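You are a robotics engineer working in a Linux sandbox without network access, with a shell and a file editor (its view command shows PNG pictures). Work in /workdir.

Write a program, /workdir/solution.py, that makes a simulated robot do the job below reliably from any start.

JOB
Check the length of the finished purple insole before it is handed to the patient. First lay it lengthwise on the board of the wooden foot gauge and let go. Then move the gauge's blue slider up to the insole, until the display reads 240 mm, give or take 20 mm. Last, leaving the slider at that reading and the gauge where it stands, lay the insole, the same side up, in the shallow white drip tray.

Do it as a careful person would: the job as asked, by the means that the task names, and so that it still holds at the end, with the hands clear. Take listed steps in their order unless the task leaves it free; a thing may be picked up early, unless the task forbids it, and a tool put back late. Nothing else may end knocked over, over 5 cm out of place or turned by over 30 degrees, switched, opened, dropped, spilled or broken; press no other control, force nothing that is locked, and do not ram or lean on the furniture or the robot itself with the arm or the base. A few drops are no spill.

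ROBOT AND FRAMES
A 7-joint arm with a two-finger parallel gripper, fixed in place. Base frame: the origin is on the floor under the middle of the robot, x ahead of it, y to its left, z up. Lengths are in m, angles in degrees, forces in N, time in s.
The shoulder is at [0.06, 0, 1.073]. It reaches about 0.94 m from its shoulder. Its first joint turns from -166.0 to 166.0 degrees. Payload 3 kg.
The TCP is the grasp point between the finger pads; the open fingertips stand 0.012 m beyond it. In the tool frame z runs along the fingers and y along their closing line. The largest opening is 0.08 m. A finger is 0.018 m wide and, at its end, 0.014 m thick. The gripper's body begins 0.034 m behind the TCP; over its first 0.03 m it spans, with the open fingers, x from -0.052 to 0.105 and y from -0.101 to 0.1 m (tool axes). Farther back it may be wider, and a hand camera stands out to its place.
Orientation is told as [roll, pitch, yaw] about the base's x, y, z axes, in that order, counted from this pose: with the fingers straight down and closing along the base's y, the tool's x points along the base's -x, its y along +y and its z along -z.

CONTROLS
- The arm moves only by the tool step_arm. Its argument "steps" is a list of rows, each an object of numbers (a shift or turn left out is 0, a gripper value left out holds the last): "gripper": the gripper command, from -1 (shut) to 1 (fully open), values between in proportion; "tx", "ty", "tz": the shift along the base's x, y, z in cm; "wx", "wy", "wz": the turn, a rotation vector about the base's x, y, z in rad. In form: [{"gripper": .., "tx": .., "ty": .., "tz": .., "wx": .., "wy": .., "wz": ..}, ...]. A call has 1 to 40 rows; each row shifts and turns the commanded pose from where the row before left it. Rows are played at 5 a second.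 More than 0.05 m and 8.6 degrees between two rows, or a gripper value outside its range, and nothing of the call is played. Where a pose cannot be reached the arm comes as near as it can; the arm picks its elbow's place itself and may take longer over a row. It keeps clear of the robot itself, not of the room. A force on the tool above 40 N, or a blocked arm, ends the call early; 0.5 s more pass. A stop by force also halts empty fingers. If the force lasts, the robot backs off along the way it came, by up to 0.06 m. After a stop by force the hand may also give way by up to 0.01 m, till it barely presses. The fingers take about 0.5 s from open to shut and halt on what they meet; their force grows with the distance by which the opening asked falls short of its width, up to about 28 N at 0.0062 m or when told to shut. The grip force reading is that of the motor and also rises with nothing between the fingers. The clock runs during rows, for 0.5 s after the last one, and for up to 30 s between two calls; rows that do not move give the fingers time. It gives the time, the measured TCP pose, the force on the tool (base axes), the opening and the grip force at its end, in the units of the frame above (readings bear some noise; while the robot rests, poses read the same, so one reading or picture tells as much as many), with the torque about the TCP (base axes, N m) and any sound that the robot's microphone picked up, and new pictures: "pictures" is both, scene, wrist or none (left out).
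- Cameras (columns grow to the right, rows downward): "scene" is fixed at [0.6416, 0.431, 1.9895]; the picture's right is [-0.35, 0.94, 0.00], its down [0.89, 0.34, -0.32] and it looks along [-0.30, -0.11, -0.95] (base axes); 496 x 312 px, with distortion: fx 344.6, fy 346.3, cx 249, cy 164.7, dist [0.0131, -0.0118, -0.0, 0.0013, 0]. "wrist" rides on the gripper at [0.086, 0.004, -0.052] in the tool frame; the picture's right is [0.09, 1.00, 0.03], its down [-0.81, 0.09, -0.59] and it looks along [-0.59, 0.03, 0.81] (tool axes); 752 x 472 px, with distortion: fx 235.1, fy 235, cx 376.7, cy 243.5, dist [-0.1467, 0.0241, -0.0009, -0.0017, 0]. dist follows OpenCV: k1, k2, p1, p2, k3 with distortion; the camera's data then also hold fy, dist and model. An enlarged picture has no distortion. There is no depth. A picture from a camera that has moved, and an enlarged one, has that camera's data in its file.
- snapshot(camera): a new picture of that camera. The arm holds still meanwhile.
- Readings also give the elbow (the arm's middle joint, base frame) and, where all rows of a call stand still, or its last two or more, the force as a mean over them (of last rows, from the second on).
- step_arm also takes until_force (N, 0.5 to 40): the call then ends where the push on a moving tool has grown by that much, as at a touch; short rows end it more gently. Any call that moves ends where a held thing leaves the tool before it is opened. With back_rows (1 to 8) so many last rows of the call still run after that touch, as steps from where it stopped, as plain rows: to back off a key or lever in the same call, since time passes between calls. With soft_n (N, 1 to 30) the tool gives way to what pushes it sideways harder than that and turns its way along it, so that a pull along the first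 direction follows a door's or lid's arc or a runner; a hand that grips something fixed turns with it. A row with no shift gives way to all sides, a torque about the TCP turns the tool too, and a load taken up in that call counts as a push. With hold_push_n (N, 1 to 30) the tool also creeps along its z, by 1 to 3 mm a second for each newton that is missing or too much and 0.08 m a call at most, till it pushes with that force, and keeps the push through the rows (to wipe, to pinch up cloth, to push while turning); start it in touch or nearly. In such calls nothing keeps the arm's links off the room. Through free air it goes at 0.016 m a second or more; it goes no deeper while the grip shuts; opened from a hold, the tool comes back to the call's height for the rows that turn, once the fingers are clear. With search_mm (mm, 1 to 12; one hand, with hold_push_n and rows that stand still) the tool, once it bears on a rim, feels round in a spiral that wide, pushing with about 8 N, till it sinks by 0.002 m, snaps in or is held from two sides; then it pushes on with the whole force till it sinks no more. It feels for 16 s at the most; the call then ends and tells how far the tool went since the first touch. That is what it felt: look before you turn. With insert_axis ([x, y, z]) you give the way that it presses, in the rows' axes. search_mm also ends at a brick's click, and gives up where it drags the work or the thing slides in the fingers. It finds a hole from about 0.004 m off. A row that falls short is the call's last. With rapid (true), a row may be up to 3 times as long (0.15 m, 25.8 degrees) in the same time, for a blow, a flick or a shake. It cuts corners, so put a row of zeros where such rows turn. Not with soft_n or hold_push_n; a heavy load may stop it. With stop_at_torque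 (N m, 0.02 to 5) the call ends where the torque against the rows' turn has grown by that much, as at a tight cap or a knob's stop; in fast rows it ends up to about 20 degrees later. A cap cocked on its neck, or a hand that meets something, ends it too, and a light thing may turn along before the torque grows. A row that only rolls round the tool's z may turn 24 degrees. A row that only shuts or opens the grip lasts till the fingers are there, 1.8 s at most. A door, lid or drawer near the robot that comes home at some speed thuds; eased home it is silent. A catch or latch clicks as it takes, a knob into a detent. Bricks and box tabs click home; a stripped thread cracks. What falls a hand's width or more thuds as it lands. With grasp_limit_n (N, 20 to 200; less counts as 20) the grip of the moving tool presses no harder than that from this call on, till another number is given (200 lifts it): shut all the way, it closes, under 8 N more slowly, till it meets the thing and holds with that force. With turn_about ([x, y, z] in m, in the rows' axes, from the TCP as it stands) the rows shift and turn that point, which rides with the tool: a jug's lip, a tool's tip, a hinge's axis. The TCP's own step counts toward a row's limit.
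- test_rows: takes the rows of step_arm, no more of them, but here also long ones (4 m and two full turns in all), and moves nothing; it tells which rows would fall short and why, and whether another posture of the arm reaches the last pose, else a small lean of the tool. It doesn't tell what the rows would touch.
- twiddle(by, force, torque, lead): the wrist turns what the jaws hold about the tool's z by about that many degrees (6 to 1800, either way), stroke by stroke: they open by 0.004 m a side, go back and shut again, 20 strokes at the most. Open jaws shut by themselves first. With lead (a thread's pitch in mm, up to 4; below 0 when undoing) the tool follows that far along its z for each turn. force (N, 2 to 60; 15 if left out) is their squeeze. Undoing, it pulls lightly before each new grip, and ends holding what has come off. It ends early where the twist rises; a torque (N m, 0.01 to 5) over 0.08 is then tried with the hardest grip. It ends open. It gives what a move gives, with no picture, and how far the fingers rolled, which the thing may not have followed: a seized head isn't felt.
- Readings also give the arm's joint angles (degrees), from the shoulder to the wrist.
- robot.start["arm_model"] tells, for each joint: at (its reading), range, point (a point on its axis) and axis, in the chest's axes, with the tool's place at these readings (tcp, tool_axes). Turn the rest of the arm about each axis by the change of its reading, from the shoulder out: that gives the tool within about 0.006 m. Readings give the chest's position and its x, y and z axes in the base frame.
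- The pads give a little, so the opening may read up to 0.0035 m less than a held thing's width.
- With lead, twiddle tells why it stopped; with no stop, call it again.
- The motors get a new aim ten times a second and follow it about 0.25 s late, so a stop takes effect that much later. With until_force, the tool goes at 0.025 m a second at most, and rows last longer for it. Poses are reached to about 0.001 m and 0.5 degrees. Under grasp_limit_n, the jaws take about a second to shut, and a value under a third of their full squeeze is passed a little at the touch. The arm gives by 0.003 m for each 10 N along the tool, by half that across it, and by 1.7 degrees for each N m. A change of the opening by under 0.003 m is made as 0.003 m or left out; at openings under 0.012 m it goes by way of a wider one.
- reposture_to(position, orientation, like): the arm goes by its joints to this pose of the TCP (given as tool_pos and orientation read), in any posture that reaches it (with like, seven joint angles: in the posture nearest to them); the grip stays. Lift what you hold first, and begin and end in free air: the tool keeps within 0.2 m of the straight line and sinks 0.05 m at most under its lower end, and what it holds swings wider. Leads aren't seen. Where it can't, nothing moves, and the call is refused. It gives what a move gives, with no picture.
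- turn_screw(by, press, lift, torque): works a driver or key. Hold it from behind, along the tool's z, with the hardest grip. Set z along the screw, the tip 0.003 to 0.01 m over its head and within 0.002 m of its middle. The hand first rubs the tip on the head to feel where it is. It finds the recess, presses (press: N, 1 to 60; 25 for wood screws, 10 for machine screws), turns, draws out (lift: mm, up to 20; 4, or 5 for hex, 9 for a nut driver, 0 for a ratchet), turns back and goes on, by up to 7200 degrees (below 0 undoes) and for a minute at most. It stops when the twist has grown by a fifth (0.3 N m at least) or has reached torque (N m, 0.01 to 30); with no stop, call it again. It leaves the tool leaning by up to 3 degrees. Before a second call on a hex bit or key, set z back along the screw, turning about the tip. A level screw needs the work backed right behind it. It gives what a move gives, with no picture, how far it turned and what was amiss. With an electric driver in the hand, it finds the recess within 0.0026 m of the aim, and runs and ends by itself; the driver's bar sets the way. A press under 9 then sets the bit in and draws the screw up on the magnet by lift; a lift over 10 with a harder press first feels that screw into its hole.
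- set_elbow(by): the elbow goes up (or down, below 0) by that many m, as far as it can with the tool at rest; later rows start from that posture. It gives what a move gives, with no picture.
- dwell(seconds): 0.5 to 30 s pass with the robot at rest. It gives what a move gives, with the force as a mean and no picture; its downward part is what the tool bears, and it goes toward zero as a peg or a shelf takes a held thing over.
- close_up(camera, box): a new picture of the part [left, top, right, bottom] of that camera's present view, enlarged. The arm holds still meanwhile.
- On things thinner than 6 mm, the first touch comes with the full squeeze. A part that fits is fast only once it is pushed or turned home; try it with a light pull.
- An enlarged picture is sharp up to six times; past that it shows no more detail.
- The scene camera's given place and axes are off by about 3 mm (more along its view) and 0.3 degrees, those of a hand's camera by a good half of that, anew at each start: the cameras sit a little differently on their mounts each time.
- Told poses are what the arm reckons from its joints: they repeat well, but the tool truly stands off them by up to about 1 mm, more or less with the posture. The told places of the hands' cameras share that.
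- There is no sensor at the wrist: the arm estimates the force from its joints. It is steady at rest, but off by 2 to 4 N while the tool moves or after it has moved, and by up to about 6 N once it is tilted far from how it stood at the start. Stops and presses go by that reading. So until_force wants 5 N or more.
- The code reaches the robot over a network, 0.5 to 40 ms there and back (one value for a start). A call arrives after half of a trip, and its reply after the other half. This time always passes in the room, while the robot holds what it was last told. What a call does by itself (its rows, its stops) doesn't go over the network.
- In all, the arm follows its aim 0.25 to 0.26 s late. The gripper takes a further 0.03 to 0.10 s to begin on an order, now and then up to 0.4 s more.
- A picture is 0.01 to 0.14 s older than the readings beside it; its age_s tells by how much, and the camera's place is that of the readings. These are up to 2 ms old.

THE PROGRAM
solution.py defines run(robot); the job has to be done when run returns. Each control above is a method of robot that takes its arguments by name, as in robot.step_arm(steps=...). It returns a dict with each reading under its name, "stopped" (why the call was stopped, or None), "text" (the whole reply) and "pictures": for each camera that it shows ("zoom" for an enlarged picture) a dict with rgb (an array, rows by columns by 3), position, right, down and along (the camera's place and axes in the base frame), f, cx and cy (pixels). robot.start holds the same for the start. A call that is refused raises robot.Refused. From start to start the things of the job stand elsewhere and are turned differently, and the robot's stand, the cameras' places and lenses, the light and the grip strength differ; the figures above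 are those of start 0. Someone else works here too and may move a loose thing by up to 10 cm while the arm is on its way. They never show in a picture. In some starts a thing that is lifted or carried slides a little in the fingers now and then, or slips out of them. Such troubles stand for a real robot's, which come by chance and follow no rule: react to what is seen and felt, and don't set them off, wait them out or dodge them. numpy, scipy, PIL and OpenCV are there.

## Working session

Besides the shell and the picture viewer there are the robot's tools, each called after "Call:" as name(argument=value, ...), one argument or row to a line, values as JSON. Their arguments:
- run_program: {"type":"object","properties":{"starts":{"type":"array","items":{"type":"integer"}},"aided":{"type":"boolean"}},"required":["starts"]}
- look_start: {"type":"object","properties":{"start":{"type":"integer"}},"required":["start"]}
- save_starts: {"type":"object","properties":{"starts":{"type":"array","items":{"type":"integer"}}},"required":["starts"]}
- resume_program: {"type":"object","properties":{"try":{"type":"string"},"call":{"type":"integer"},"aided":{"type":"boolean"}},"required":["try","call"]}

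Start 0 reads:
time: 0.0
tool_pos: [0.3184, 0.2416, 1.2324]
orientation: [0.0, 0.0, 0.0]
wrist_force: [0.0, 0.0, 0.0]
torque: [0.0, 0.0, 0.0]
opening: 0.0801
grip_force: 0.0
joint angles: [35.7, -36.7, 5.2, 129.3, 3.1, 87.3, 39.7]
elbow: [-0.0443, -0.0662, 1.375]
chest position: [-0.0001, -0.0, 1.0728]
chest axes: [[1.0, 0.0, 0.0], [0.0, 1.0, 0.0], [0.0, 0.0, 1.0]]
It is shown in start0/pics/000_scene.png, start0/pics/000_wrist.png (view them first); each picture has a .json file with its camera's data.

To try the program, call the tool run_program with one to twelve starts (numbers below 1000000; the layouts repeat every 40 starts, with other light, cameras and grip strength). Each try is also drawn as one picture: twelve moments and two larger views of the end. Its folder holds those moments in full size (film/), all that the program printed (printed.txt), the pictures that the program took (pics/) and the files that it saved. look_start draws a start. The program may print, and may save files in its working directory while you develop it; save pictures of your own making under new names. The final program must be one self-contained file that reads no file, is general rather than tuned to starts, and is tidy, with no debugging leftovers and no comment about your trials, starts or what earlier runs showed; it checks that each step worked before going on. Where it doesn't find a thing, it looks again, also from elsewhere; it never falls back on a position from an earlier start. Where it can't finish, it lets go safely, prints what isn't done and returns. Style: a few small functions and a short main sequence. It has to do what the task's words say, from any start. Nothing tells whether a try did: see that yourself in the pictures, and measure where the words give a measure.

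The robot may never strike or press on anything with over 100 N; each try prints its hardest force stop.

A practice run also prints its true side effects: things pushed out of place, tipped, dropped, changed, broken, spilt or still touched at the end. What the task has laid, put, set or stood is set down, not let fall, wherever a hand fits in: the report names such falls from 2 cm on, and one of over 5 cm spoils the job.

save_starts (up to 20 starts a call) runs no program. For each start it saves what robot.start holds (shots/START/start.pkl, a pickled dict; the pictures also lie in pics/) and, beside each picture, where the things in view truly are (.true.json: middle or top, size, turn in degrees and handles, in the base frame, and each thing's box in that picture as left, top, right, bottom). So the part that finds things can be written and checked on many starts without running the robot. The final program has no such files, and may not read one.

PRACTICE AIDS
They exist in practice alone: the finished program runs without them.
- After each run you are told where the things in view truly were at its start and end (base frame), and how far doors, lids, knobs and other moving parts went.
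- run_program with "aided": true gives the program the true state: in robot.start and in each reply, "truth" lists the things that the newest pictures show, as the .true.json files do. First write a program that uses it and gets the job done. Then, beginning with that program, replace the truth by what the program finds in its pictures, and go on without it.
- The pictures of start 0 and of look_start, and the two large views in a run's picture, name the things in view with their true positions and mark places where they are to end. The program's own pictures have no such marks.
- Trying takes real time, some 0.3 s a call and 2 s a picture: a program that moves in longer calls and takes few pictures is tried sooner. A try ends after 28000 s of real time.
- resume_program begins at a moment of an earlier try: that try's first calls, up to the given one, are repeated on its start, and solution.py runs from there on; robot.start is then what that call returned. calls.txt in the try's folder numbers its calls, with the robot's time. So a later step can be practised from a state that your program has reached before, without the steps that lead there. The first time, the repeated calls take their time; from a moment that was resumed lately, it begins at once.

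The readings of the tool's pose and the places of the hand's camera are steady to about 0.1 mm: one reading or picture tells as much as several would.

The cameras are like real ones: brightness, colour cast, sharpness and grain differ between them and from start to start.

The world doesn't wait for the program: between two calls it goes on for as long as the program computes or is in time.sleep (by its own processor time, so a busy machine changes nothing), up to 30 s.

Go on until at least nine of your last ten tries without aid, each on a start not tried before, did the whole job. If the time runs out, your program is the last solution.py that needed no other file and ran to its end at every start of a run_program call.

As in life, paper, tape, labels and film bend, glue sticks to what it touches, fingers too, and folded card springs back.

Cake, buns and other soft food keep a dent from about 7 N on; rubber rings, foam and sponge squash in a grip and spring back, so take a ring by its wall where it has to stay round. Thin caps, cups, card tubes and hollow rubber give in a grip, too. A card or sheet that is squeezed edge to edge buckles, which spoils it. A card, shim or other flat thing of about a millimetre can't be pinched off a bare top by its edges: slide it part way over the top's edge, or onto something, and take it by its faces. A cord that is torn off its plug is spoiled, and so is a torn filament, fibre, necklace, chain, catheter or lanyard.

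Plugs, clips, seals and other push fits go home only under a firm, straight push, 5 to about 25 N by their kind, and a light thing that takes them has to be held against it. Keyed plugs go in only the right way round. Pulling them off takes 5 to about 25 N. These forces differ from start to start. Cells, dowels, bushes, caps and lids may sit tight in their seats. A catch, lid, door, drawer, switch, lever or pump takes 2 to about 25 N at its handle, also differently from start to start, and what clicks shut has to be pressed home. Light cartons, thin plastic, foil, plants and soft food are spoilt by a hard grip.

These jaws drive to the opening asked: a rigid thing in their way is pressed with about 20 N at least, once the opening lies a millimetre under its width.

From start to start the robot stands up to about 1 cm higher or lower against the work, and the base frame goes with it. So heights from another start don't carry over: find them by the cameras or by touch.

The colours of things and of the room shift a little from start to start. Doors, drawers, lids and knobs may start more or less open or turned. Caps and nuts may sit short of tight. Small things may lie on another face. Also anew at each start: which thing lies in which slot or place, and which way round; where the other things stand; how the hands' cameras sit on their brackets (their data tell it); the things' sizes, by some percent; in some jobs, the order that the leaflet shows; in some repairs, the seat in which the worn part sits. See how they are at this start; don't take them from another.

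```bash
cd /workdir; ls -laR . | head -50; cat start0/pics/*.json; nproc; python3 -c "import cv2, numpy, scipy; print(cv2.__version__, numpy.__version__, scipy.__version__)"
```

```text
.:
total 16
drwxr-xr-x  4 agent agent 4096 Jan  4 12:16 .
drwxr-xr-x 22 root  root  4096 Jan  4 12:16 ..
drwxr-xr-x  2 agent agent 4096 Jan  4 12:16 pics
drwxr-xr-x  3 agent agent 4096 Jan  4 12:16 start0

./pics:
total 8
drwxr-xr-x 2 agent agent 4096 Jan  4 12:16 .
drwxr-xr-x 4 agent agent 4096 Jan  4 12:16 ..

./start0:
total 12
drwxr-xr-x 3 agent agent 4096 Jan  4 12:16 .
drwxr-xr-x 4 agent agent 4096 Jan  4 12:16 ..
drwxr-xr-x 2 agent agent 4096 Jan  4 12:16 pics

./start0/pics:
total 748
drwxr-xr-x 2 agent agent   4096 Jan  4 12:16 .
drwxr-xr-x 3 agent agent   4096 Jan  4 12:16 ..
-rw-r--r-- 1 agent agent    273 Jan  1  1970 000_scene.json
-rw-r--r-- 1 agent agent 246420 Jan  1  1970 000_scene.png
-rw-r--r-- 1 agent agent    278 Jan  1  1970 000_wrist.json
-rw-r--r-- 1 agent agent 498184 Jan  1  1970 000_wrist.png
{"position": [0.6416, 0.431, 1.9895], "right": [-0.3538, 0.9353, 0.0], "down": [0.8864, 0.3353, -0.3192], "along": [-0.2985, -0.1129, -0.9477], "f": 344.6, "cx": 249.0, "cy": 164.7, "fy": 346.3, "dist": [0.0131, -0.0118, -0.0, 0.0013, 0], "model": "radial", "age_s": 0.052}{"position": [0.2339, 0.2447, 1.2831], "right": [-0.0894, 0.9955, -0.0304], "down": [0.8052, 0.0901, 0.5861], "along": [0.5862, 0.028, -0.8096], "f": 235.1, "cx": 376.7, "cy": 243.5, "fy": 235.0, "dist": [-0.1467, 0.0241, -0.0009, -0.0017, 0], "model": "radial", "age_s": 0.021}2
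4.12.0 2.3.5 1.16.1
```

View /workdir/start0/pics/000_scene.png

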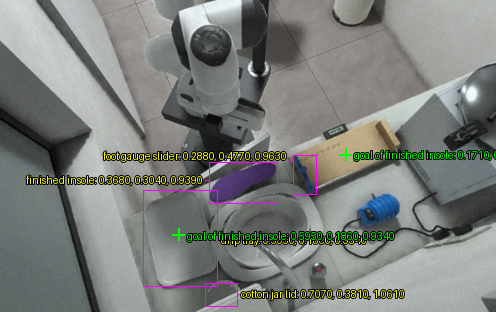

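View /workdir/start0/pics/000_wrist.png

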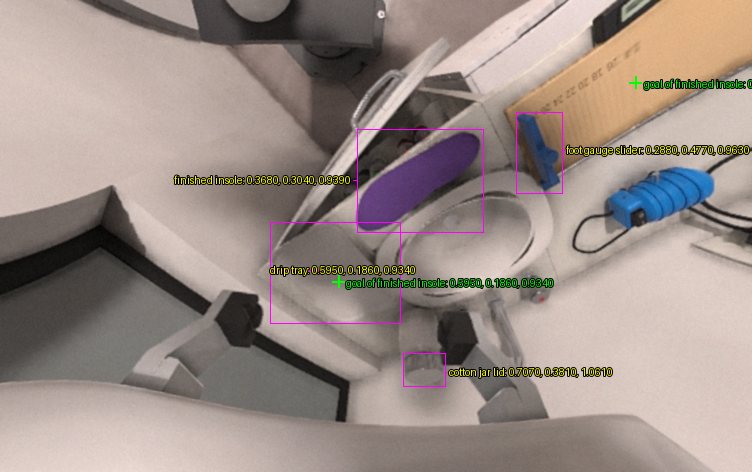

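Call:
save_starts(
  starts=[0,1,2,3,4,5,6,7,8,9,10,11,12,13,14,15,16,17,18,19],
)

```text
shots/0: start.pkl, pics/000_scene.true.json, pics/000_wrist.true.json
shots/1: start.pkl, pics/000_scene.true.json, pics/000_wrist.true.json
shots/2: start.pkl, pics/000_scene.true.json, pics/000_wrist.true.json
shots/3: start.pkl, pics/000_scene.true.json, pics/000_wrist.true.json
shots/4: start.pkl, pics/000_scene.true.json, pics/000_wrist.true.json
shots/5: start.pkl, pics/000_scene.true.json, pics/000_wrist.true.json
shots/6: start.pkl, pics/000_scene.true.json, pics/000_wrist.true.json
shots/7: start.pkl, pics/000_scene.true.json, pics/000_wrist.true.json
shots/8: start.pkl, pics/000_scene.true.json, pics/000_wrist.true.json
shots/9: start.pkl, pics/000_scene.true.json, pics/000_wrist.true.json
shots/10: start.pkl, pics/000_scene.true.json, pics/000_wrist.true.json
shots/11: start.pkl, pics/000_scene.true.json, pics/000_wrist.true.json
shots/12: start.pkl, pics/000_scene.true.json, pics/000_wrist.true.json
shots/13: start.pkl, pics/000_scene.true.json, pics/000_wrist.true.json
shots/14: start.pkl, pics/000_scene.true.json, pics/000_wrist.true.json
shots/15: start.pkl, pics/000_scene.true.json, pics/000_wrist.true.json
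shots/16: start.pkl, pics/000_scene.true.json, pics/000_wrist.true.json
shots/17: start.pkl, pics/000_scene.true.json, pics/000_wrist.true.json
shots/18: start.pkl, pics/000_scene.true.json, pics/000_wrist.true.json
shots/19: start.pkl, pics/000_scene.true.json, pics/000_wrist.true.json
```

```bash
cd /workdir; ls shots/0 shots/0/pics; cat shots/0/pics/*.true.json; echo; python3 -c "
import pickle
d=pickle.load(open('shots/0/start.pkl','rb'))
for k,v in d.items():
    if k!='pictures': print(k,v)
for k,v in d['pictures'].items():
    print(k,{a:(b if a!='rgb' else b.shape) for a,b in v.items()})
"
```

```text
shots/0:
pics
start.pkl

shots/0/pics:
000_scene.json
000_scene.png
000_scene.true.json
000_wrist.json
000_wrist.png
000_wrist.true.json
{"time_s": 0.0, "things": [{"name": "finished insole", "centre": [0.368, 0.304, 0.939], "size": [0.235, 0.079, 0.017], "yaw": -46.0, "tilt": 0, "foot_top_z": [0.93, 0.947], "box": [209, 162, 277, 203]}, {"name": "foot gauge board", "top": [0.171, 0.587, 0.944], "size": [0.27, 0.11], "yaw": -46.0}, {"name": "foot gauge slider", "centre": [0.288, 0.477, 0.963], "handles": [[0.283, 0.472, 0.986]], "moves": "slides", "axis": [-0.7, 0.72, 0.0], "now": 0.0, "shut_open": [0.0, 0.13], "box": [293, 155, 316, 194]}, {"name": "drip mat", "top": [0.595, 0.186, 0.934], "size": [0.238, 0.158], "yaw": 38.0}, {"name": "drip tray", "centre": [0.595, 0.186, 0.934], "size": [0.25, 0.17, 0.008], "yaw": 38.0, "tilt": 0, "foot_top_z": [0.93, 0.938], "box": [143, 190, 217, 286]}, {"name": "cotton jar lid", "centre": [0.707, 0.381, 1.061], "size": [0.079, 0.078, 0.032], "yaw": -46.0, "tilt": 0, "foot_top_z": [1.045, 1.077], "box": [205, 283, 237, 306]}]}{"time_s": 0.0, "things": [{"name": "finished insole", "centre": [0.368, 0.304, 0.939], "size": [0.235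, 0.079, 0.017], "yaw": -46.0, "tilt": 0, "foot_top_z": [0.93, 0.947], "box": [357, 129, 483, 232]}, {"name": "foot gauge board", "top": [0.171, 0.587, 0.944], "size": [0.27, 0.11], "yaw": -46.0}, {"name": "foot gauge slider", "centre": [0.288, 0.477, 0.963], "handles": [[0.283, 0.472, 0.986]], "moves": "slides", "axis": [-0.7, 0.72, 0.0], "now": 0.0, "shut_open": [0.0, 0.13], "box": [516, 112, 562, 193]}, {"name": "drip mat", "top": [0.595, 0.186, 0.934], "size": [0.238, 0.158], "yaw": 38.0}, {"name": "drip tray", "centre": [0.595, 0.186, 0.934], "size": [0.25, 0.17, 0.008], "yaw": 38.0, "tilt": 0, "foot_top_z": [0.93, 0.938], "box": [270, 222, 400, 323]}, {"name": "cotton jar lid", "centre": [0.707, 0.381, 1.061], "size": [0.079, 0.078, 0.032], "yaw": -46.0, "tilt": 0, "foot_top_z": [1.045, 1.077], "box": [403, 353, 445, 386]}]}
stopped None
text time: 0.0
tool_pos: [0.3184, 0.2416, 1.2324]
orientation: [0.0, 0.0, 0.0]
wrist_force: [0.0, 0.0, 0.0]
torque: [0.0, 0.0, 0.0]
opening: 0.0801
grip_force: 0.0
joint angles: [35.7, -36.7, 5.2, 129.3, 3.1, 87.3, 39.7]
elbow: [-0.0443, -0.0662, 1.375]
chest position: [-0.0001, -0.0, 1.0728]
chest axes: [[1.0, 0.0, 0.0], [0.0, 1.0, 0.0], [0.0, 0.0, 1.0]]
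time 0.0
tool_pos [0.3184, 0.2416, 1.2324]
orientation [0.0, 0.0, 0.0]
wrist_force [0.0, 0.0, 0.0]
torque [0.0, 0.0, 0.0]
opening 0.0801
grip_force 0.0
joint angles [35.7, -36.7, 5.2, 129.3, 3.1, 87.3, 39.7]
elbow [-0.0443, -0.0662, 1.375]
chest position [-0.0001, -0.0, 1.0728]
chest axes [[1.0, 0.0, 0.0], [0.0, 1.0, 0.0], [0.0, 0.0, 1.0]]
arm_model {'at': [35.66, -36.72, 5.24, 129.33, 3.11, 87.3, 39.68], 'range': [[-164.0, 164.0], [-99.0, 99.0], [-164.0, 164.0], [6.0, 174.0], [-164.0, 164.0], [-33.0, 179.0], [-209.0, 119.0]], 'point': [[0.06, 0.0, 0.0], [0.06, 0.0, 0.0], [-0.0935, -0.1101, 0.2533], [-0.0444, -0.0656, 0.3024], [0.2508, 0.1854, 0.3665], [0.2508, 0.1854, 0.3665], [0.3185, 0.2416, 0.2595]], 'axis': [[0.0, 0.0, 1.0], [-0.5829, 0.8125, 0.0], [-0.4858, -0.3485, 0.8016], [-0.6399, 0.7665, -0.0546], [0.7684, 0.6382, -0.0474], [-0.6389, 0.7693, -0.0003], [-0.0001, -0.0005, -1.0]], 'slides': [False, False, False, False, False, False, False], 'tcp': [0.3185, 0.2415, 0.1595], 'tool_axes': [[-1.0, -0.0005, 0.0001], [-0.0005, 1.0, -0.0005], [-0.0001, -0.0005, -1.0]]}
scene {'position': array([0.6416, 0.431 , 1.9895]), 'right': array([-0.3538,  0.9353,  0.    ]), 'down': array([ 0.8864,  0.3353, -0.3192]), 'along': array([-0.2985, -0.1129, -0.9477]), 'f': 344.6, 'cx': 249.0, 'cy': 164.7, 'fy': 346.3, 'dist': array([ 0.0131, -0.0118, -0.    ,  0.0013,  0.    ]), 'model': 'radial', 'age_s': 0.052, 'rgb': (312, 496, 3)}
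wrist {'position': array([0.2339, 0.2447, 1.2831]), 'right': array([-0.0894,  0.9955, -0.0304]), 'down': array([0.8052, 0.0901, 0.5861]), 'along': array([ 0.5862,  0.028 , -0.8096]), 'f': 235.1, 'cx': 376.7, 'cy': 243.5, 'fy': 235.0, 'dist': array([-0.1467,  0.0241, -0.0009, -0.0017,  0.    ]), 'model': 'radial', 'age_s': 0.021, 'rgb': (472, 752, 3)}
```

Call:
save_starts(
  starts=[20,21,22,23,24,25,26,27,28,29,30,31,32,33,34,35,36,37,38,39],
)

```text
shots/20: start.pkl, pics/000_scene.true.json, pics/000_wrist.true.json
shots/21: start.pkl, pics/000_scene.true.json, pics/000_wrist.true.json
shots/22: start.pkl, pics/000_scene.true.json, pics/000_wrist.true.json
shots/23: start.pkl, pics/000_scene.true.json, pics/000_wrist.true.json
shots/24: start.pkl, pics/000_scene.true.json, pics/000_wrist.true.json
shots/25: start.pkl, pics/000_scene.true.json, pics/000_wrist.true.json
shots/26: start.pkl, pics/000_scene.true.json, pics/000_wrist.true.json
shots/27: start.pkl, pics/000_scene.true.json, pics/000_wrist.true.json
shots/28: start.pkl, pics/000_scene.true.json, pics/000_wrist.true.json
shots/29: start.pkl, pics/000_scene.true.json, pics/000_wrist.true.json
shots/30: start.pkl, pics/000_scene.true.json, pics/000_wrist.true.json
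shots/31: start.pkl, pics/000_scene.true.json, pics/000_wrist.true.json
shots/32: start.pkl, pics/000_scene.true.json, pics/000_wrist.true.json
shots/33: start.pkl, pics/000_scene.true.json, pics/000_wrist.true.json
shots/34: start.pkl, pics/000_scene.true.json, pics/000_wrist.true.json
shots/35: start.pkl, pics/000_scene.true.json, pics/000_wrist.true.json
shots/36: start.pkl, pics/000_scene.true.json, pics/000_wrist.true.json
shots/37: start.pkl, pics/000_scene.true.json, pics/000_wrist.true.json
shots/38: start.pkl, pics/000_scene.true.json, pics/000_wrist.true.json
shots/39: start.pkl, pics/000_scene.true.json, pics/000_wrist.true.json
```

```bash
cd /workdir; mkdir -p dev; cat > dev/ov.py <<'E'
import pickle, json, numpy as np, cv2
for s in range(40):
    d=pickle.load(open(f'shots/{s}/start.pkl','rb'))
    th={}
    for c in ('scene','wrist'):
        for t in json.load(open(f'shots/{s}/pics/000_{c}.true.json'))['things']:
            th.setdefault(t['name'],t)
    print(s,'tcp',d['tool_pos'],d['orientation'],'cam',d['pictures']['scene']['position'], d['pictures']['scene']['f'],d['pictures']['wrist']['f'])
    for n,t in th.items():
        print('    ',n,{k:v for k,v in t.items() if k not in('name','box','moves')})
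E
python3 dev/ov.py | head -120
```

```text
0 tcp [0.3184, 0.2416, 1.2324] [0.0, 0.0, 0.0] cam [0.6416 0.431  1.9895] 344.6 235.1
     finished insole {'centre': [0.368, 0.304, 0.939], 'size': [0.235, 0.079, 0.017], 'yaw': -46.0, 'tilt': 0, 'foot_top_z': [0.93, 0.947]}
     foot gauge board {'top': [0.171, 0.587, 0.944], 'size': [0.27, 0.11], 'yaw': -46.0}
     foot gauge slider {'centre': [0.288, 0.477, 0.963], 'handles': [[0.283, 0.472, 0.986]], 'axis': [-0.7, 0.72, 0.0], 'now': 0.0, 'shut_open': [0.0, 0.13]}
     drip mat {'top': [0.595, 0.186, 0.934], 'size': [0.238, 0.158], 'yaw': 38.0}
     drip tray {'centre': [0.595, 0.186, 0.934], 'size': [0.25, 0.17, 0.008], 'yaw': 38.0, 'tilt': 0, 'foot_top_z': [0.93, 0.938]}
     cotton jar lid {'centre': [0.707, 0.381, 1.061], 'size': [0.079, 0.078, 0.032], 'yaw': -46.0, 'tilt': 0, 'foot_top_z': [1.045, 1.077]}
1 tcp [0.2569, 0.4172, 1.164] [0.0, 0.0, 0.0] cam [0.6664 0.2924 2.0576] 384.9 213.0
     finished insole {'centre': [0.584, 0.25, 0.931], 'size': [0.235, 0.079, 0.017], 'yaw': -50.0, 'tilt': 0, 'foot_top_z': [0.922, 0.94]}
     foot gauge board {'top': [0.41, 0.547, 0.936], 'size': [0.27, 0.11], 'yaw': -50.0}
     foot gauge slider {'centre': [0.518, 0.428, 0.955], 'handles': [[0.513, 0.424, 0.978]], 'axis': [-0.64, 0.77, 0.0], 'now': 0.0, 'shut_open': [0.0, 0.13]}
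     drip mat {'top': [0.832, 0.094, 0.926], 'size': [0.238, 0.158], 'yaw': 47.0}
     foot gauge {'centre': [0.404, 0.53, 0.952], 'size': [0.33, 0.17, 0.06], 'yaw': -50.0, 'tilt': 0, 'foot_top_z': [0.922, 0.982]}
     pot autoclave start button {'centre': [0.274, 0.703, 0.962], 'handles': [[0.271, 0.701, 0.962]], 'axis': [0.72, 0.69, 0.0], 'now': -0.0, 'shut_open': [0.0, 0.003]}
     pot autoclave latch {'centre': [0.427, 0.741, 1.264], 'handles': [[0.429, 0.738, 1.274]], 'axis': [0.0, 0.0, 1.0], 'pivot': [0.429, 0.738, 1.248], 'now': 0.0, 'shut_open': [0.0, 90.0]}
     air pump power switch {'centre': [0.593, 0.64, 0.984], 'handles': [[0.598, 0.644, 0.99]], 'axis': [-0.64, 0.77, 0.0], 'pivot': [0.593, 0.64, 0.982], 'now': -10.0, 'shut_open': [-10.0, 10.0]}
2 tcp [0.2202, 0.4324, 1.1998] [0.0, 0.0, 0.0] cam [0.406  0.6789 2.0308] 390.1 231.9
     finished insole {'centre': [0.43, 0.376, 0.943], 'size': [0.235, 0.079, 0.017], 'yaw': -43.0, 'tilt': 0, 'foot_top_z': [0.934, 0.952]}
     foot gauge board {'top': [0.219, 0.649, 0.948], 'size': [0.27, 0.11], 'yaw': -43.0}
     foot gauge slider {'centre': [0.342, 0.544, 0.967], 'handles': [[0.337, 0.539, 0.99]], 'axis': [-0.73, 0.68, 0.0], 'now': 0.0, 'shut_open': [0.0, 0.13]}
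     drip mat {'top': [0.668, 0.264, 0.938], 'size': [0.238, 0.158], 'yaw': 32.0}
     foot gauge {'centre': [0.216, 0.631, 0.964], 'size': [0.33, 0.17, 0.06], 'yaw': -43.0, 'tilt': 0, 'foot_top_z': [0.934, 0.994]}
     air pump power switch {'centre': [0.389, 0.763, 0.996], 'handles': [[0.394, 0.769, 1.002]], 'axis': [-0.73, 0.68, 0.0], 'pivot': [0.389, 0.764, 0.994], 'now': -10.0, 'shut_open': [-10.0, 10.0]}
     pot autoclave start button {'centre': [0.065, 0.786, 0.974], 'handles': [[0.063, 0.783, 0.974]], 'axis': [0.63, 0.78, 0.0], 'now': -0.0, 'shut_open': [0.0, 0.003]}
     air pump {'centre': [0.354, 0.784, 0.971], 'size': [0.112, 0.086, 0.073], 'yaw': -43.0, 'tilt': 0, 'foot_top_z': [0.934, 1.007]}
3 tcp [0.4218, 0.2473, 1.2218] [0.0, -0.1, 0.0] cam [0.5648 0.5754 2.0278] 424.7 248.3
     finished insole {'centre': [0.516, 0.267, 0.943], 'size': [0.235, 0.079, 0.017], 'yaw': -52.0, 'tilt': 0, 'foot_top_z': [0.934, 0.951]}
     foot gauge board {'top': [0.282, 0.562, 0.948], 'size': [0.27, 0.11], 'yaw': -43.0}
     foot gauge slider {'centre': [0.404, 0.457, 0.967], 'handles': [[0.4, 0.452, 0.99]], 'axis': [-0.73, 0.68, 0.0], 'now': 0.0, 'shut_open': [0.0, 0.13]}
     drip mat {'top': [0.763, 0.179, 0.938], 'size': [0.238, 0.158], 'yaw': 47.0}
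     foot gauge {'centre': [0.279, 0.544, 0.964], 'size': [0.33, 0.17, 0.06], 'yaw': -43.0, 'tilt': 0, 'foot_top_z': [0.934, 0.994]}
     drip tray {'centre': [0.763, 0.179, 0.938], 'size': [0.25, 0.17, 0.008], 'yaw': 47.0, 'tilt': 0, 'foot_top_z': [0.934, 0.942]}
4 tcp [0.5149, -0.0435, 1.2633] [0.0, 0.0, 0.0] cam [0.6081 0.3344 2.0275] 424.7 245.8
     finished insole {'centre': [0.454, 0.132, 0.939], 'size': [0.235, 0.079, 0.017], 'yaw': -48.0, 'tilt': 0, 'foot_top_z': [0.93, 0.948]}
     foot gauge board {'top': [0.268, 0.422, 0.944], 'size': [0.27, 0.11], 'yaw': -48.0}
     foot gauge slider {'centre': [0.381, 0.308, 0.963], 'handles': [[0.376, 0.303, 0.986]], 'axis': [-0.67, 0.74, 0.0], 'now': 0.0, 'shut_open': [0.0, 0.13]}
     drip mat {'top': [0.696, -0.002, 0.934], 'size': [0.238, 0.158], 'yaw': -144.0}
     drip tray {'centre': [0.696, -0.002, 0.934], 'size': [0.25, 0.17, 0.008], 'yaw': -144.0, 'tilt': 0, 'foot_top_z': [0.93, 0.938]}
     cotton jar lid {'centre': [0.796, 0.196, 1.061], 'size': [0.079, 0.078, 0.032], 'yaw': -48.0, 'tilt': 0, 'foot_top_z': [1.045, 1.077]}
     towel dispenser cover {'centre': [0.841, 0.188, 1.403], 'handles': [[0.821, 0.17, 1.312]], 'axis': [-0.67, 0.74, 0.0], 'pivot': [0.898, 0.24, 1.46], 'now': -0.0, 'shut_open': [0.0, 92.0]}
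5 tcp [0.1092, 0.5468, 1.18] [0.1, 0.0, 0.1] cam [0.6792 0.1118 2.0007] 284.9 235.0
     finished insole {'centre': [0.5, 0.287, 0.934], 'size': [0.235, 0.079, 0.017], 'yaw': 142.0, 'tilt': 0, 'foot_top_z': [0.925, 0.942]}
     foot gauge board {'top': [0.258, 0.565, 0.939], 'size': [0.27, 0.11], 'yaw': -41.0}
     foot gauge slider {'centre': [0.383, 0.464, 0.958], 'handles': [[0.379, 0.459, 0.981]], 'axis': [-0.75, 0.66, 0.0], 'now': 0.0, 'shut_open': [0.0, 0.13]}
     drip mat {'top': [0.751, 0.199, 0.929], 'size': [0.238, 0.158], 'yaw': 49.0}
     pot autoclave start button {'centre': [0.099, 0.698, 0.965], 'handles': [[0.097, 0.695, 0.965]], 'axis': [0.61, 0.8, 0.0], 'now': -0.0, 'shut_open': [0.0, 0.003]}
     pot autoclave latch {'centre': [0.245, 0.759, 1.267], 'handles': [[0.247, 0.757, 1.277]], 'axis': [0.0, 0.0, 1.0], 'pivot': [0.247, 0.757, 1.251], 'now': 0.0, 'shut_open': [0.0, 90.0]}
     foot gauge {'centre': [0.255, 0.547, 0.955], 'size': [0.33, 0.17, 0.06], 'yaw': -41.0, 'tilt': 0, 'foot_top_z': [0.925, 0.985]}
     pot autoclave lid {'centre': [0.107, 0.863, 1.243], 'handles': [[0.096, 0.845, 1.27]], 'axis': [-0.61, -0.8, 0.0], 'pivot': [-0.01, 0.953, 1.227], 'now': -0.0, 'shut_open': [0.0, 95.0]}
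     pot autoclave {'centre': [0.119, 0.855, 1.078], 'size': [0.345, 0.26, 0.306], 'yaw': -37.0, 'tilt': 0, 'foot_top_z': [0.925, 1.231]}
     air pump power switch {'centre': [0.424, 0.685, 0.987], 'handles': [[0.429, 0.69, 0.993]], 'axis': [-0.75, 0.66, 0.0], 'pivot': [0.424, 0.685, 0.985], 'now': -10.0, 'shut_open': [-10.0, 10.0]}
     air pump {'centre': [0.388, 0.705, 0.962], 'size': [0.112, 0.086, 0.073], 'yaw': -41.0, 'tilt': 0, 'foot_top_z': [0.925, 0.998]}
     pot autoclave cord {'centre': [0.36, 0.849, 0.978], 'corners': [[0.408, 0.868, 1.095], [0.267, 0.855, 0.955], [0.267, 0.855, 0.955], [0.407, 0.866, 1.089]], 'top_z': 1.095}
     pot autoclave plug {'centre': [0.416, 0.877, 1.125], 'size': [0.034, 0.036, 0.043], 'yaw': -41.0, 'tilt': 90, 'foot_top_z': [1.107, 1.143]}
6 tcp [0.3914, 0.357, 1.2296] [0.0, 0.0, 0.0] cam [0.785  0.1391 2.0194] 305.0 223.4
     finished insole {'centre': [0.499, 0.154, 0.948], 'size': [0.235, 0.079, 0.017], 'yaw': -51.0, 'tilt': 0, 'foot_top_z': [0.94, 0.957]}
     foot gauge board {'top': [0.329, 0.454, 0.954], 'size': [0.27, 0.11], 'yaw': -51.0}
     foot gauge slider {'centre': [0.435, 0.333, 0.972], 'handles': [[0.43, 0.329, 0.996]], 'axis': [-0.63, 0.78, 0.0], 'now': 0.0, 'shut_open': [0.0, 0.13]}
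     drip mat {'top': [0.737, -0.009, 0.944], 'size': [0.238, 0.158], 'yaw': 46.0}
     pot autoclave latch {'centre': [0.348, 0.647, 1.282], 'handles': [[0.35, 0.644, 1.292]], 'axis': [0.0, 0.0, 1.0], 'pivot': [0.35, 0.644, 1.266], 'now': 0.0, 'shut_open': [0.0, 90.0]}
     foot gauge {'centre': [0.323, 0.436, 0.97], 'size': [0.33, 0.17, 0.06], 'yaw': -51.0, 'tilt': 0, 'foot_top_z': [0.94, 1.0]}
     air pump power switch {'centre': [0.513, 0.544, 1.002], 'handles': [[0.518, 0.548, 1.007]], 'axis': [-0.63, 0.78, 0.0], 'pivot': [0.513, 0.544, 1.0], 'now': -10.0, 'shut_open': [-10.0, 10.0]}
     air pump {'centre': [0.481, 0.569, 0.976], 'size': [0.112, 0.086, 0.073], 'yaw': -51.0, 'tilt': 0, 'foot_top_z': [0.94, 1.013]}
     pot autoclave plug {'centre': [0.536, 0.734, 1.14], 'size': [0.034, 0.036, 0.043], 'yaw': -51.0, 'tilt': 90, 'foot_top_z': [1.122, 1.158]}
     pot autoclave start button {'centre': [0.195, 0.611, 0.98], 'handles': [[0.192, 0.609, 0.98]], 'axis': [0.73, 0.68, 0.0], 'now': -0.0, 'shut_open': [0.0, 0.003]}
     air pump cord {'centre': [0.564, 0.598, 0.95], 'corners': [[0.529, 0.728, 1.003], [0.512, 0.706, 0.947], [0.557, 0.493, 0.943], [0.627, 0.526, 0.943]], 'top_z': 1.01}
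     hot tap {'centre': [0.705, 0.433, 0.976], 'handles': [[0.705, 0.433, 0.98]], 'axis': [0.0, 0.0, 1.0], 'pivot': [0.705, 0.433, 0.96], 'now': 0.0, 'shut_open': [0.0, 120.0]}
     pot autoclave cord {'centre': [0.478, 0.716, 0.992], 'corners': [[0.528, 0.727, 1.11], [0.386, 0.738, 0.97], [0.386, 0.738, 0.97], [0.527, 0.725, 1.103]], 'top_z': 1.11}
     air pump plug {'centre': [0.536, 0.734, 1.04], 'size': [0.034, 0.036, 0.043], 'yaw': -51.0, 'tilt': 90, 'foot_top_z': [1.022, 1.058]}
     pot autoclave vent knob {'centre': [0.235, 0.768, 1.311], 'handles': [[0.235, 0.768, 1.315]], 'axis': [0.0, 0.0, 1.0], 'pivot': [0.235, 0.768, 1.3], 'now': 0.0, 'shut_open': [0.0, 90.0]}
     pot autoclave lid {'centre': [0.23, 0.773, 1.257], 'handles': [[0.216, 0.757, 1.285]], 'axis': [-0.73, -0.68, 0.0], 'pivot': [0.129, 0.881, 1.242], 'now': -0.0, 'shut_open': [0.0, 95.0]}
7 tcp [0.3742, -0.0413, 1.1867] [0.0, 0.0, 0.1] cam [ 0.5734 -0.2621  2.027 ] 284.4 229.9
     finished insole {'centre': [0.436, -0.028, 0.949], 'size': [0.235, 0.079, 0.017], 'yaw': -87.0, 'tilt': 0, 'foot_top_z': [0.94, 0.957]}
     foot gauge board {'top': [0.477, 0.314, 0.954], 'size': [0.27, 0.11], 'yaw': -87.0}
     foot gauge slider {'centre': [0.491, 0.154, 0.972], 'handles': [[0.484, 0.153, 0.996]], 'axis': [-0.05, 1.0, 0.0], 'now': 0.0, 'shut_open': [0.0, 0.13]}
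     drip mat {'top': [0.542, -0.294, 0.944], 'size': [0.238, 0.158], 'yaw': -7.0}
     drip tray {'centre': [0.542, -0.294, 0.944], 'size': [0.25, 0.17, 0.008], 'yaw': -7.0, 'tilt': 0, 'foot_top_z': [0.94, 0.948]}
     cotton jar lid {'centre': [0.741, -0.196, 1.07], 'size': [0.079, 0.078, 0.032], 'yaw': -87.0, 'tilt': 0, 'foot_top_z': [1.054, 1.086]}
     cotton jar {'centre': [0.741, -0.196, 1.011], 'size': [0.092, 0.092, 0.143], 'yaw': -87.0, 'tilt': 0, 'foot_top_z': [0.94, 1.083]}
     foot gauge {'centre': [0.463, 0.303, 0.97], 'size': [0.33, 0.17, 0.06], 'yaw': -87.0, 'tilt': 0, 'foot_top_z': [0.94, 1.0]}
8 tcp [0.5014, 0.0777, 1.1928] [0.1, 0.0, 0.0] cam [0.3751 0.5401 2.0368] 424.7 243.4
     finished insole {'centre': [0.317, 0.306, 0.934], 'size': [0.235, 0.079, 0.017], 'yaw': 140.0, 'tilt': 0, 'foot_top_z': [0.926, 0.943]}
     foot gauge board {'top': [0.114, 0.558, 0.94], 'size': [0.27, 0.11], 'yaw': -40.0}
     foot gauge slider {'centre': [0.242, 0.461, 0.958], 'handles': [[0.237, 0.455, 0.982]], 'axis': [-0.77, 0.64, 0.0], 'now': 0.0, 'shut_open': [0.0, 0.13]}
     drip mat {'top': [0.615, 0.204, 0.93], 'size': [0.238, 0.158], 'yaw': 50.0}
     drip tray {'centre': [0.615, 0.204, 0.93], 'size': [0.25, 0.17, 0.008], 'yaw': 50.0, 'tilt': 0, 'foot_top_z': [0.926, 0.934]}
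     cotton jar lid {'centre': [0.668, 0.407, 1.056], 'size': [0.079, 0.078, 0.032], 'yaw': -40.0, 'tilt': 0, 'foot_top_z': [1.04, 1.072]}
     cotton jar {'centre': [0.668, 0.407, 0.997], 'size': [0.092, 0.092, 0.143], 'yaw': -40.0, 'tilt': 0, 'foot_top_z': [0.926, 1.069]}
     towel dispenser cover {'centre': [0.714, 0.406, 1.398], 'handles': [[0.697, 0.386, 1.308]], 'axis': [-0.77, 0.64, 0.0], 'pivot': [0.764, 0.466, 1.456], 'now': -0.0, 'shut_open': [0.0, 92.0]}
9 tcp [0.3887, -0.0006, 1.2423] [0.0, 0.0, 0.0] cam [0.5387 0.2895 2.0971] 313.0 223.0
     finished insole {'centre': [0.506, 0.369, 0.945], 'size': [0.235, 0.079, 0.017], 'yaw': -40.0, 'tilt': 0, 'foot_top_z': [0.936, 0.953]}
     foot gauge board {'top': [0.283, 0.631, 0.95], 'size': [0.27, 0.11], 'yaw': -40.0}
     foot gauge slider {'centre': [0.411, 0.533, 0.969], 'handles': [[0.406, 0.527, 0.992]], 'axis': [-0.76, 0.65, 0.0], 'now': 0.0, 'shut_open': [0.0, 0.13]}
     drip mat {'top': [0.783, 0.259, 0.94], 'size': [0.238, 0.158], 'yaw': 53.0}
10 tcp [0.4096, 0.2601, 1.2191] [0.0, 0.0, 0.0] cam [0.4293 0.5009 2.0459] 416.3 226.9
     finished insole {'centre': [0.349, 0.32, 0.938], 'size': [0.235, 0.079, 0.017], 'yaw': -42.0, 'tilt': 0, 'foot_top_z': [0.929, 0.946]}
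     foot gauge board {'top': [0.134, 0.589, 0.943], 'size': [0.27, 0.11], 'yaw': -42.0}
     foot gauge slider {'centre': [0.258, 0.486, 0.961], 'handles': [[0.254, 0.481, 0.985]], 'axis': [-0.74, 0.67, 0.0], 'now': 0.0, 'shut_open': [0.0, 0.13]}
     drip mat {'top': [0.615, 0.204, 0.933], 'size': [0.238, 0.158], 'yaw': 52.0}
     cotton jar lid {'centre': [0.683, 0.419, 1.06], 'size': [0.079, 0.078, 0.032], 'yaw': -42.0, 'tilt': 0, 'foot_top_z': [1.044, 1.076]}
     drip tray {'centre': [0.615, 0.204, 0.933], 'size': [0.25, 0.17, 0.008], 'yaw': 52.0, 'tilt': 0, 'foot_top_z': [0.929, 0.937]}
     cotton jar {'centre': [0.683, 0.419, 1.001], 'size': [0.092, 0.092, 0.143], 'yaw': -42.0, 'tilt': 0, 'foot_top_z': [0.929, 1.072]}
     towel dispenser cover {'centre': [0.728, 0.416, 1.402], 'handles': [[0.711, 0.396, 1.311]], 'axis': [-0.74, 0.67, 0.0], 'pivot': [0.78, 0.474, 1.459], 'now': -0.0, 'shut_open': [0.0, 92.0]}
     cold tap {'centre': [0.633, 0.517, 0.965], 'handles': [[0.633, 0.517, 0.969]], 'axis': [0.0, 0.0, 1.0], 'pivot': [0.633, 0.517, 0.949], 'now': 0.0, 'shut_open': [0.0, 120.0]}
11 tcp [0.1919, 0.337, 1.2717] [0.0, 0.0, 0.0] cam [0.576  0.3624 2.0302] 302.3 211.9
     finished insole {'centre': [0.372, 0.323, 0.942], 'size': [0.235, 0.079, 0.017], 'yaw': -51.0, 'tilt': 0, 'foot_top_z': [0.934, 0.951]}
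     foot gauge board {'top': [0.144, 0.598, 0.948], 'size': [0.27, 0.11], 'yaw': -42.0}
     foot gauge slider {'centre': [0.268, 0.495, 0.966], 'handles': [[0.264, 0.49, 0.99]], 'axis': [-0.74, 0.67, 0.0], 'now': 0.0, 'shut_open': [0.0, 0.13]}
     drip mat {'top': [0.633, 0.226, 0.938], 'size': [0.238, 0.158], 'yaw': 48.0}
     foot gauge {'centre': [0.141, 0.58, 0.964], 'size': [0.33, 0.17, 0.06], 'yaw': -42.0, 'tilt': 0, 'foot_top_z': [0.934, 0.994]}
12 tcp [0.2067, 0.4567, 1.2708] [0.0, 0.0, -0.2] cam [0.2732 0.5912 2.0358] 349.4 253.2
     finished insole {'centre': [0.355, 0.312, 0.935], 'size': [0.235, 0.079, 0.017], 'yaw': -40.0, 'tilt': 0, 'foot_top_z': [0.926, 0.943]}
     foot gauge board {'top': [0.13, 0.573, 0.94], 'size': [0.27, 0.11], 'yaw': -40.0}
     foot gauge slider {'centre': [0.258, 0.476, 0.958], 'handles': [[0.254, 0.47, 0.982]], 'axis': [-0.77, 0.64, 0.0], 'now': 0.0, 'shut_open': [0.0, 0.13]}
     drip mat {'top': [0.644, 0.203, 0.93], 'size': [0.238, 0.158], 'yaw': 49.0}
     foot gauge {'centre': [0.128, 0.555, 0.956], 'size': [0.33, 0.17, 0.06], 'yaw': -40.0, 'tilt': 0, 'foot_top_z': [0.926, 0.986]}
     air pump power switch {'centre': [0.293, 0.697, 0.988], 'handles': [[0.298, 0.703, 0.993]], 'axis': [-0.77, 0.64, 0.0], 'pivot': [0.293, 0.697, 0.986], 'now': -10.0, 'shut_open': [-10.0, 10.0]}
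     air pump {'centre': [0.257, 0.716, 0.963], 'size': [0.112, 0.086, 0.073], 'yaw': -40.0, 'tilt': 0, 'foot_top_z': [0.926, 0.999]}
13 tcp [0.1923, 0.4787, 1.2685] [-0.1, 0.1, -0.1] cam [0.5342 0.4344 2.0563] 433.2 257.5
     finished insole {'centre': [0.494, 0.25, 0.94], 'size': [0.235, 0.079, 0.017], 'yaw': 133.0, 'tilt': 0, 'foot_top_z': [0.932, 0.949]}Traceback (most recent call last):
  File "/workdir/dev/ov.py", line 10, in <module>
    print('    ',n,{k:v for k,v in t.items() if k not in('name','box','moves')})
    ~~~~~^^^^^^^^^^^^^^^^^^^^^^^^^^^^^^^^^^^^^^^^^^^^^^^^^^^^^^^^^^^^^^^^^^^^^^^
BrokenPipeError: [Errno 32] Broken pipe
```

```bash
cd /workdir; cat > dev/common.py <<'E'
import pickle, json, numpy as np, cv2
def load(s):
    d=pickle.load(open(f'/workdir/shots/{s}/start.pkl','rb'))
    th={}
    for c in ('scene','wrist'):
        for t in json.load(open(f'/workdir/shots/{s}/pics/000_{c}.true.json'))['things']:
            th.setdefault(t['name'],t)
    return d,th
def sheet(ims,cols,name):
    h=max(i.shape[0] for i in ims);w=max(i.shape[1] for i in ims)
    rows=(len(ims)+cols-1)//cols
    S=np.zeros((rows*h,cols*w,3),np.uint8)
    for k,i in enumerate(ims):
        if i.ndim==2: i=np.dstack([i]*3)
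        S[k//cols*h:k//cols*h+i.shape[0],k%cols*w:k%cols*w+i.shape[1]]=i
    cv2.imwrite(name,S[...,::-1])
def label(im,t):
    im=np.ascontiguousarray(im).copy()
    cv2.putText(im,str(t),(4,18),0,0.6,(255,0,0),2); return im
E
cat > dev/ov.py <<'E'
from common import *
names=set()
for s in range(40):
    d,th=load(s); names|=set(th)
    b=th.get('foot gauge board')
    if b is None: print(s,'noboard',list(th)); continue
    a=np.radians(b['yaw']); R=np.array([[np.cos(a),np.sin(a)],[-np.sin(a),np.cos(a)]])
    o=np.array(b['top'][:2])
    def rel(n,k='centre'):
        if n not in th: return None
        t=th[n]; return np.round(R@(np.array(t[k][:2])-o),3).tolist(), (t['yaw']-b['yaw'] if 'yaw' in t else '')
    print(s,b['top'],b['yaw'],'ins',rel('finished insole'),th['finished insole']['size'][0] if 'finished insole' in th else None,'sl',rel('foot gauge slider'),'tray',rel('drip mat','top'),th['drip mat']['top'][:2] if 'drip mat' in th else None,'rob',np.round(R@(-o),2))
print(names)
for k in range(4):
    sheet([label(load(s)[0]['pictures']['scene']['rgb'],s) for s in range(k*12,min(40,k*12+12))],3,f'dev/sc{k}.png')
for k in range(4):
    sheet([label(load(s)[0]['pictures']['wrist']['rgb'],s) for s in range(k*6,min(40,k*6+6))],2,f'dev/wr{k}.png')
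E
python3 dev/ov.py
```

```text
0 [0.171, 0.587, 0.944] -46.0 ins ([0.34, -0.055], 0.0) 0.235 sl ([0.16, 0.008], '') tray ([0.583, 0.026], 84.0) [0.595, 0.186] rob [ 0.3  -0.53]
1 [0.41, 0.547, 0.936] -50.0 ins ([0.339, -0.058], 0.0) 0.235 sl ([0.161, 0.006], '') tray ([0.618, 0.032], 97.0) [0.832, 0.094] rob [ 0.16 -0.67]
2 [0.219, 0.649, 0.948] -43.0 ins ([0.341, -0.056], 0.0) 0.235 sl ([0.162, 0.007], '') tray ([0.591, 0.025], 75.0) [0.668, 0.264] rob [ 0.28 -0.62]
3 [0.282, 0.562, 0.948] -43.0 ins ([0.372, -0.056], -9.0) 0.235 sl ([0.161, 0.006], '') tray ([0.613, 0.048], 90.0) [0.763, 0.179] rob [ 0.18 -0.6 ]
4 [0.268, 0.422, 0.944] -48.0 ins ([0.34, -0.056], 0.0) 0.235 sl ([0.16, 0.008], '') tray ([0.601, 0.034], -96.0) [0.696, -0.002] rob [ 0.13 -0.48]
5 [0.258, 0.565, 0.939] -41.0 ins ([0.365, -0.051], 183.0) 0.235 sl ([0.161, 0.006], '') tray ([0.612, 0.047], 90.0) [0.751, 0.199] rob [ 0.18 -0.6 ]
6 [0.329, 0.454, 0.954] -51.0 ins ([0.34, -0.057], 0.0) 0.235 sl ([0.161, 0.006], '') tray ([0.617, 0.026], 97.0) [0.737, -0.009] rob [ 0.15 -0.54]
7 [0.477, 0.314, 0.954] -87.0 ins ([0.339, -0.059], 0.0) 0.235 sl ([0.161, 0.006], '') tray ([0.611, 0.033], 80.0) [0.542, -0.294] rob [ 0.29 -0.49]
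8 [0.114, 0.558, 0.94] -40.0 ins ([0.317, -0.063], 180.0) 0.235 sl ([0.16, 0.008], '') tray ([0.611, 0.051], 90.0) [0.615, 0.204] rob [ 0.27 -0.5 ]
9 [0.283, 0.631, 0.95] -40.0 ins ([0.339, -0.057], 0.0) 0.235 sl ([0.161, 0.007], '') tray ([0.622, 0.036], 93.0) [0.783, 0.259] rob [ 0.19 -0.67]
10 [0.134, 0.589, 0.943] -42.0 ins ([0.34, -0.056], 0.0) 0.235 sl ([0.161, 0.006], '') tray ([0.615, 0.036], 94.0) [0.615, 0.204] rob [ 0.29 -0.53]
11 [0.144, 0.598, 0.948] -42.0 ins ([0.353, -0.052], -9.0) 0.235 sl ([0.161, 0.006], '') tray ([0.612, 0.051], 90.0) [0.633, 0.226] rob [ 0.29 -0.54]
12 [0.13, 0.573, 0.94] -40.0 ins ([0.34, -0.055], 0.0) 0.235 sl ([0.16, 0.008], '') tray ([0.632, 0.047], 89.0) [0.644, 0.203] rob [ 0.27 -0.52]
13 [0.278, 0.566, 0.946] -47.0 ins ([0.378, -0.058], 180.0) 0.235 sl ([0.161, 0.007], '') tray ([0.612, 0.05], 90.0) [0.732, 0.153] rob [ 0.22 -0.59]
14 [0.194, 0.584, 0.948] -49.0 ins ([0.359, -0.054], 6.0) 0.235 sl ([0.161, 0.008], '') tray ([0.611, 0.054], 90.0) [0.636, 0.158] rob [ 0.31 -0.53]
15 [0.277, 0.426, 0.941] -48.0 ins ([0.384, -0.056], 3.0) 0.235 sl ([0.16, 0.006], '') tray ([0.611, 0.047], 90.0) [0.721, 0.003] rob [ 0.13 -0.49]
16 [0.267, 0.595, 0.934] -41.0 ins ([0.385, -0.057], 1.0) 0.235 sl ([0.161, 0.007], '') tray ([0.612, 0.049], 90.0) [0.761, 0.23] rob [ 0.19 -0.62]
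17 [0.17, 0.567, 0.94] -46.0 ins ([0.335, -0.047], -9.0) 0.235 sl ([0.161, 0.008], '') tray ([0.612, 0.055], 90.0) [0.635, 0.165] rob [ 0.29 -0.52]
18 [0.307, 0.469, 0.953] -51.0 ins ([0.394, -0.044], -1.0) 0.235 sl ([0.161, 0.008], '') tray ([0.612, 0.055], 90.0) [0.735, 0.028] rob [ 0.17 -0.53]
19 [0.065, 0.555, 0.945] -39.0 ins ([0.341, -0.054], 0.0) 0.235 sl ([0.16, 0.009], '') tray ([0.596, 0.032], -106.0) [0.548, 0.205] rob [ 0.3  -0.47]
20 [0.33, 0.619, 0.942] -48.0 ins ([0.319, -0.051], 180.0) 0.235 sl ([0.161, 0.008], '') tray ([0.612, 0.054], 90.0) [0.78, 0.2] rob [ 0.24 -0.66]
21 [0.217, 0.613, 0.951] -41.0 ins ([0.339, -0.059], 0.0) 0.235 sl ([0.161, 0.006], '') tray ([0.605, 0.031], -94.0) [0.694, 0.24] rob [ 0.24 -0.61]
22 [0.29, 0.596, 0.939] -46.0 ins ([0.348, -0.054], -2.0) 0.235 sl ([0.161, 0.007], '') tray ([0.595, 0.023], 93.0) [0.72, 0.184] rob [ 0.23 -0.62]
23 [0.264, 0.599, 0.95] -50.0 ins ([0.34, -0.057], 0.0) 0.235 sl ([0.16, 0.007], '') tray ([0.623, 0.023], -86.0) [0.682, 0.137] rob [ 0.29 -0.59]
24 [0.168, 0.602, 0.952] -39.0 ins ([0.34, -0.054], 0.0) 0.235 sl ([0.161, 0.008], '') tray ([0.624, 0.028], -86.0) [0.671, 0.231] rob [ 0.25 -0.57]
25 [0.319, 0.582, 0.939] -48.0 ins ([0.341, -0.054], 0.0) 0.235 sl ([0.161, 0.008], '') tray ([0.625, 0.055], -89.0) [0.778, 0.154] rob [ 0.22 -0.63]
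26 [0.242, 0.47, 0.953] -40.0 ins ([0.315, -0.056], 173.0) 0.235 sl ([0.161, 0.007], '') tray ([0.612, 0.048], 90.0) [0.742, 0.113] rob [ 0.12 -0.52]
27 [0.327, 0.587, 0.946] -51.0 ins ([0.34, -0.057], 0.0) 0.235 sl ([0.16, 0.007], '') tray ([0.612, 0.029], -85.0) [0.735, 0.13] rob [ 0.25 -0.62]
28 [0.182, 0.544, 0.935] -44.0 ins ([0.31, -0.059], 185.0) 0.235 sl ([0.161, 0.008], '') tray ([0.612, 0.05], 90.0) [0.657, 0.155] rob [ 0.25 -0.52]
29 [0.3, 0.48, 0.938] -46.0 ins ([0.34, -0.055], 0.0) 0.235 sl ([0.16, 0.008], '') tray ([0.622, 0.057], -91.0) [0.773, 0.072] rob [ 0.14 -0.55]
30 [0.283, 0.537, 0.944] -43.0 ins ([0.352, -0.053], -5.0) 0.235 sl ([0.16, 0.007], '') tray ([0.611, 0.05], 90.0) [0.764, 0.157] rob [ 0.16 -0.59]
31 [0.145, 0.575, 0.941] -42.0 ins ([0.371, -0.059], 2.0) 0.235 sl ([0.16, 0.007], '') tray ([0.612, 0.051], 90.0) [0.634, 0.204] rob [ 0.28 -0.52]
32 [0.164, 0.614, 0.942] -43.0 ins ([0.357, -0.054], 6.0) 0.235 sl ([0.161, 0.008], '') tray ([0.612, 0.052], 90.0) [0.647, 0.235] rob [ 0.3  -0.56]
33 [0.243, 0.638, 0.946] -47.0 ins ([0.34, -0.057], 0.0) 0.235 sl ([0.16, 0.006], '') tray ([0.591, 0.03], 87.0) [0.668, 0.226] rob [ 0.3  -0.61]
34 [0.572, 0.19, 0.943] -91.0 ins ([0.353, -0.053], -4.0) 0.235 sl ([0.161, 0.006], '') tray ([0.589, 0.032], 82.0) [0.594, -0.399] rob [ 0.2  -0.57]
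35 [0.316, 0.514, 0.939] -44.0 ins ([0.386, -0.057], 8.0) 0.235 sl ([0.161, 0.006], '') tray ([0.612, 0.046], 90.0) [0.788, 0.122] rob [ 0.13 -0.59]
36 [0.318, 0.626, 0.945] -48.0 ins ([0.34, -0.056], 0.0) 0.235 sl ([0.16, 0.008], '') tray ([0.597, 0.029], 87.0) [0.739, 0.202] rob [ 0.25 -0.66]
37 [0.233, 0.525, 0.942] -46.0 ins ([0.34, -0.055], 0.0) 0.235 sl ([0.16, 0.008], '') tray ([0.612, 0.053], 90.0) [0.696, 0.122] rob [ 0.22 -0.53]
38 [0.268, 0.589, 0.949] -44.0 ins ([0.34, -0.055], 0.0) 0.235 sl ([0.161, 0.008], '') tray ([0.627, 0.039], 92.0) [0.746, 0.182] rob [ 0.22 -0.61]
39 [0.22, 0.476, 0.945] -42.0 ins ([0.34, -0.057], 0.0) 0.235 sl ([0.16, 0.006], '') tray ([0.585, 0.036], 80.0) [0.679, 0.111] rob [ 0.16 -0.5 ]
{'pot autoclave start button', 'pot autoclave lid', 'foot gauge', 'pot autoclave latch', 'air pump power switch', 'drip tray', 'air pump', 'cotton jar', 'cotton jar lid', 'foot gauge slider', 'cold tap', 'towel dispenser cover', 'pot autoclave', 'finished insole', 'pot autoclave vent knob', 'air pump cord', 'air pump plug', 'drip mat', 'pot autoclave plug', 'pot autoclave cord', 'hot tap', 'foot gauge board'}
```

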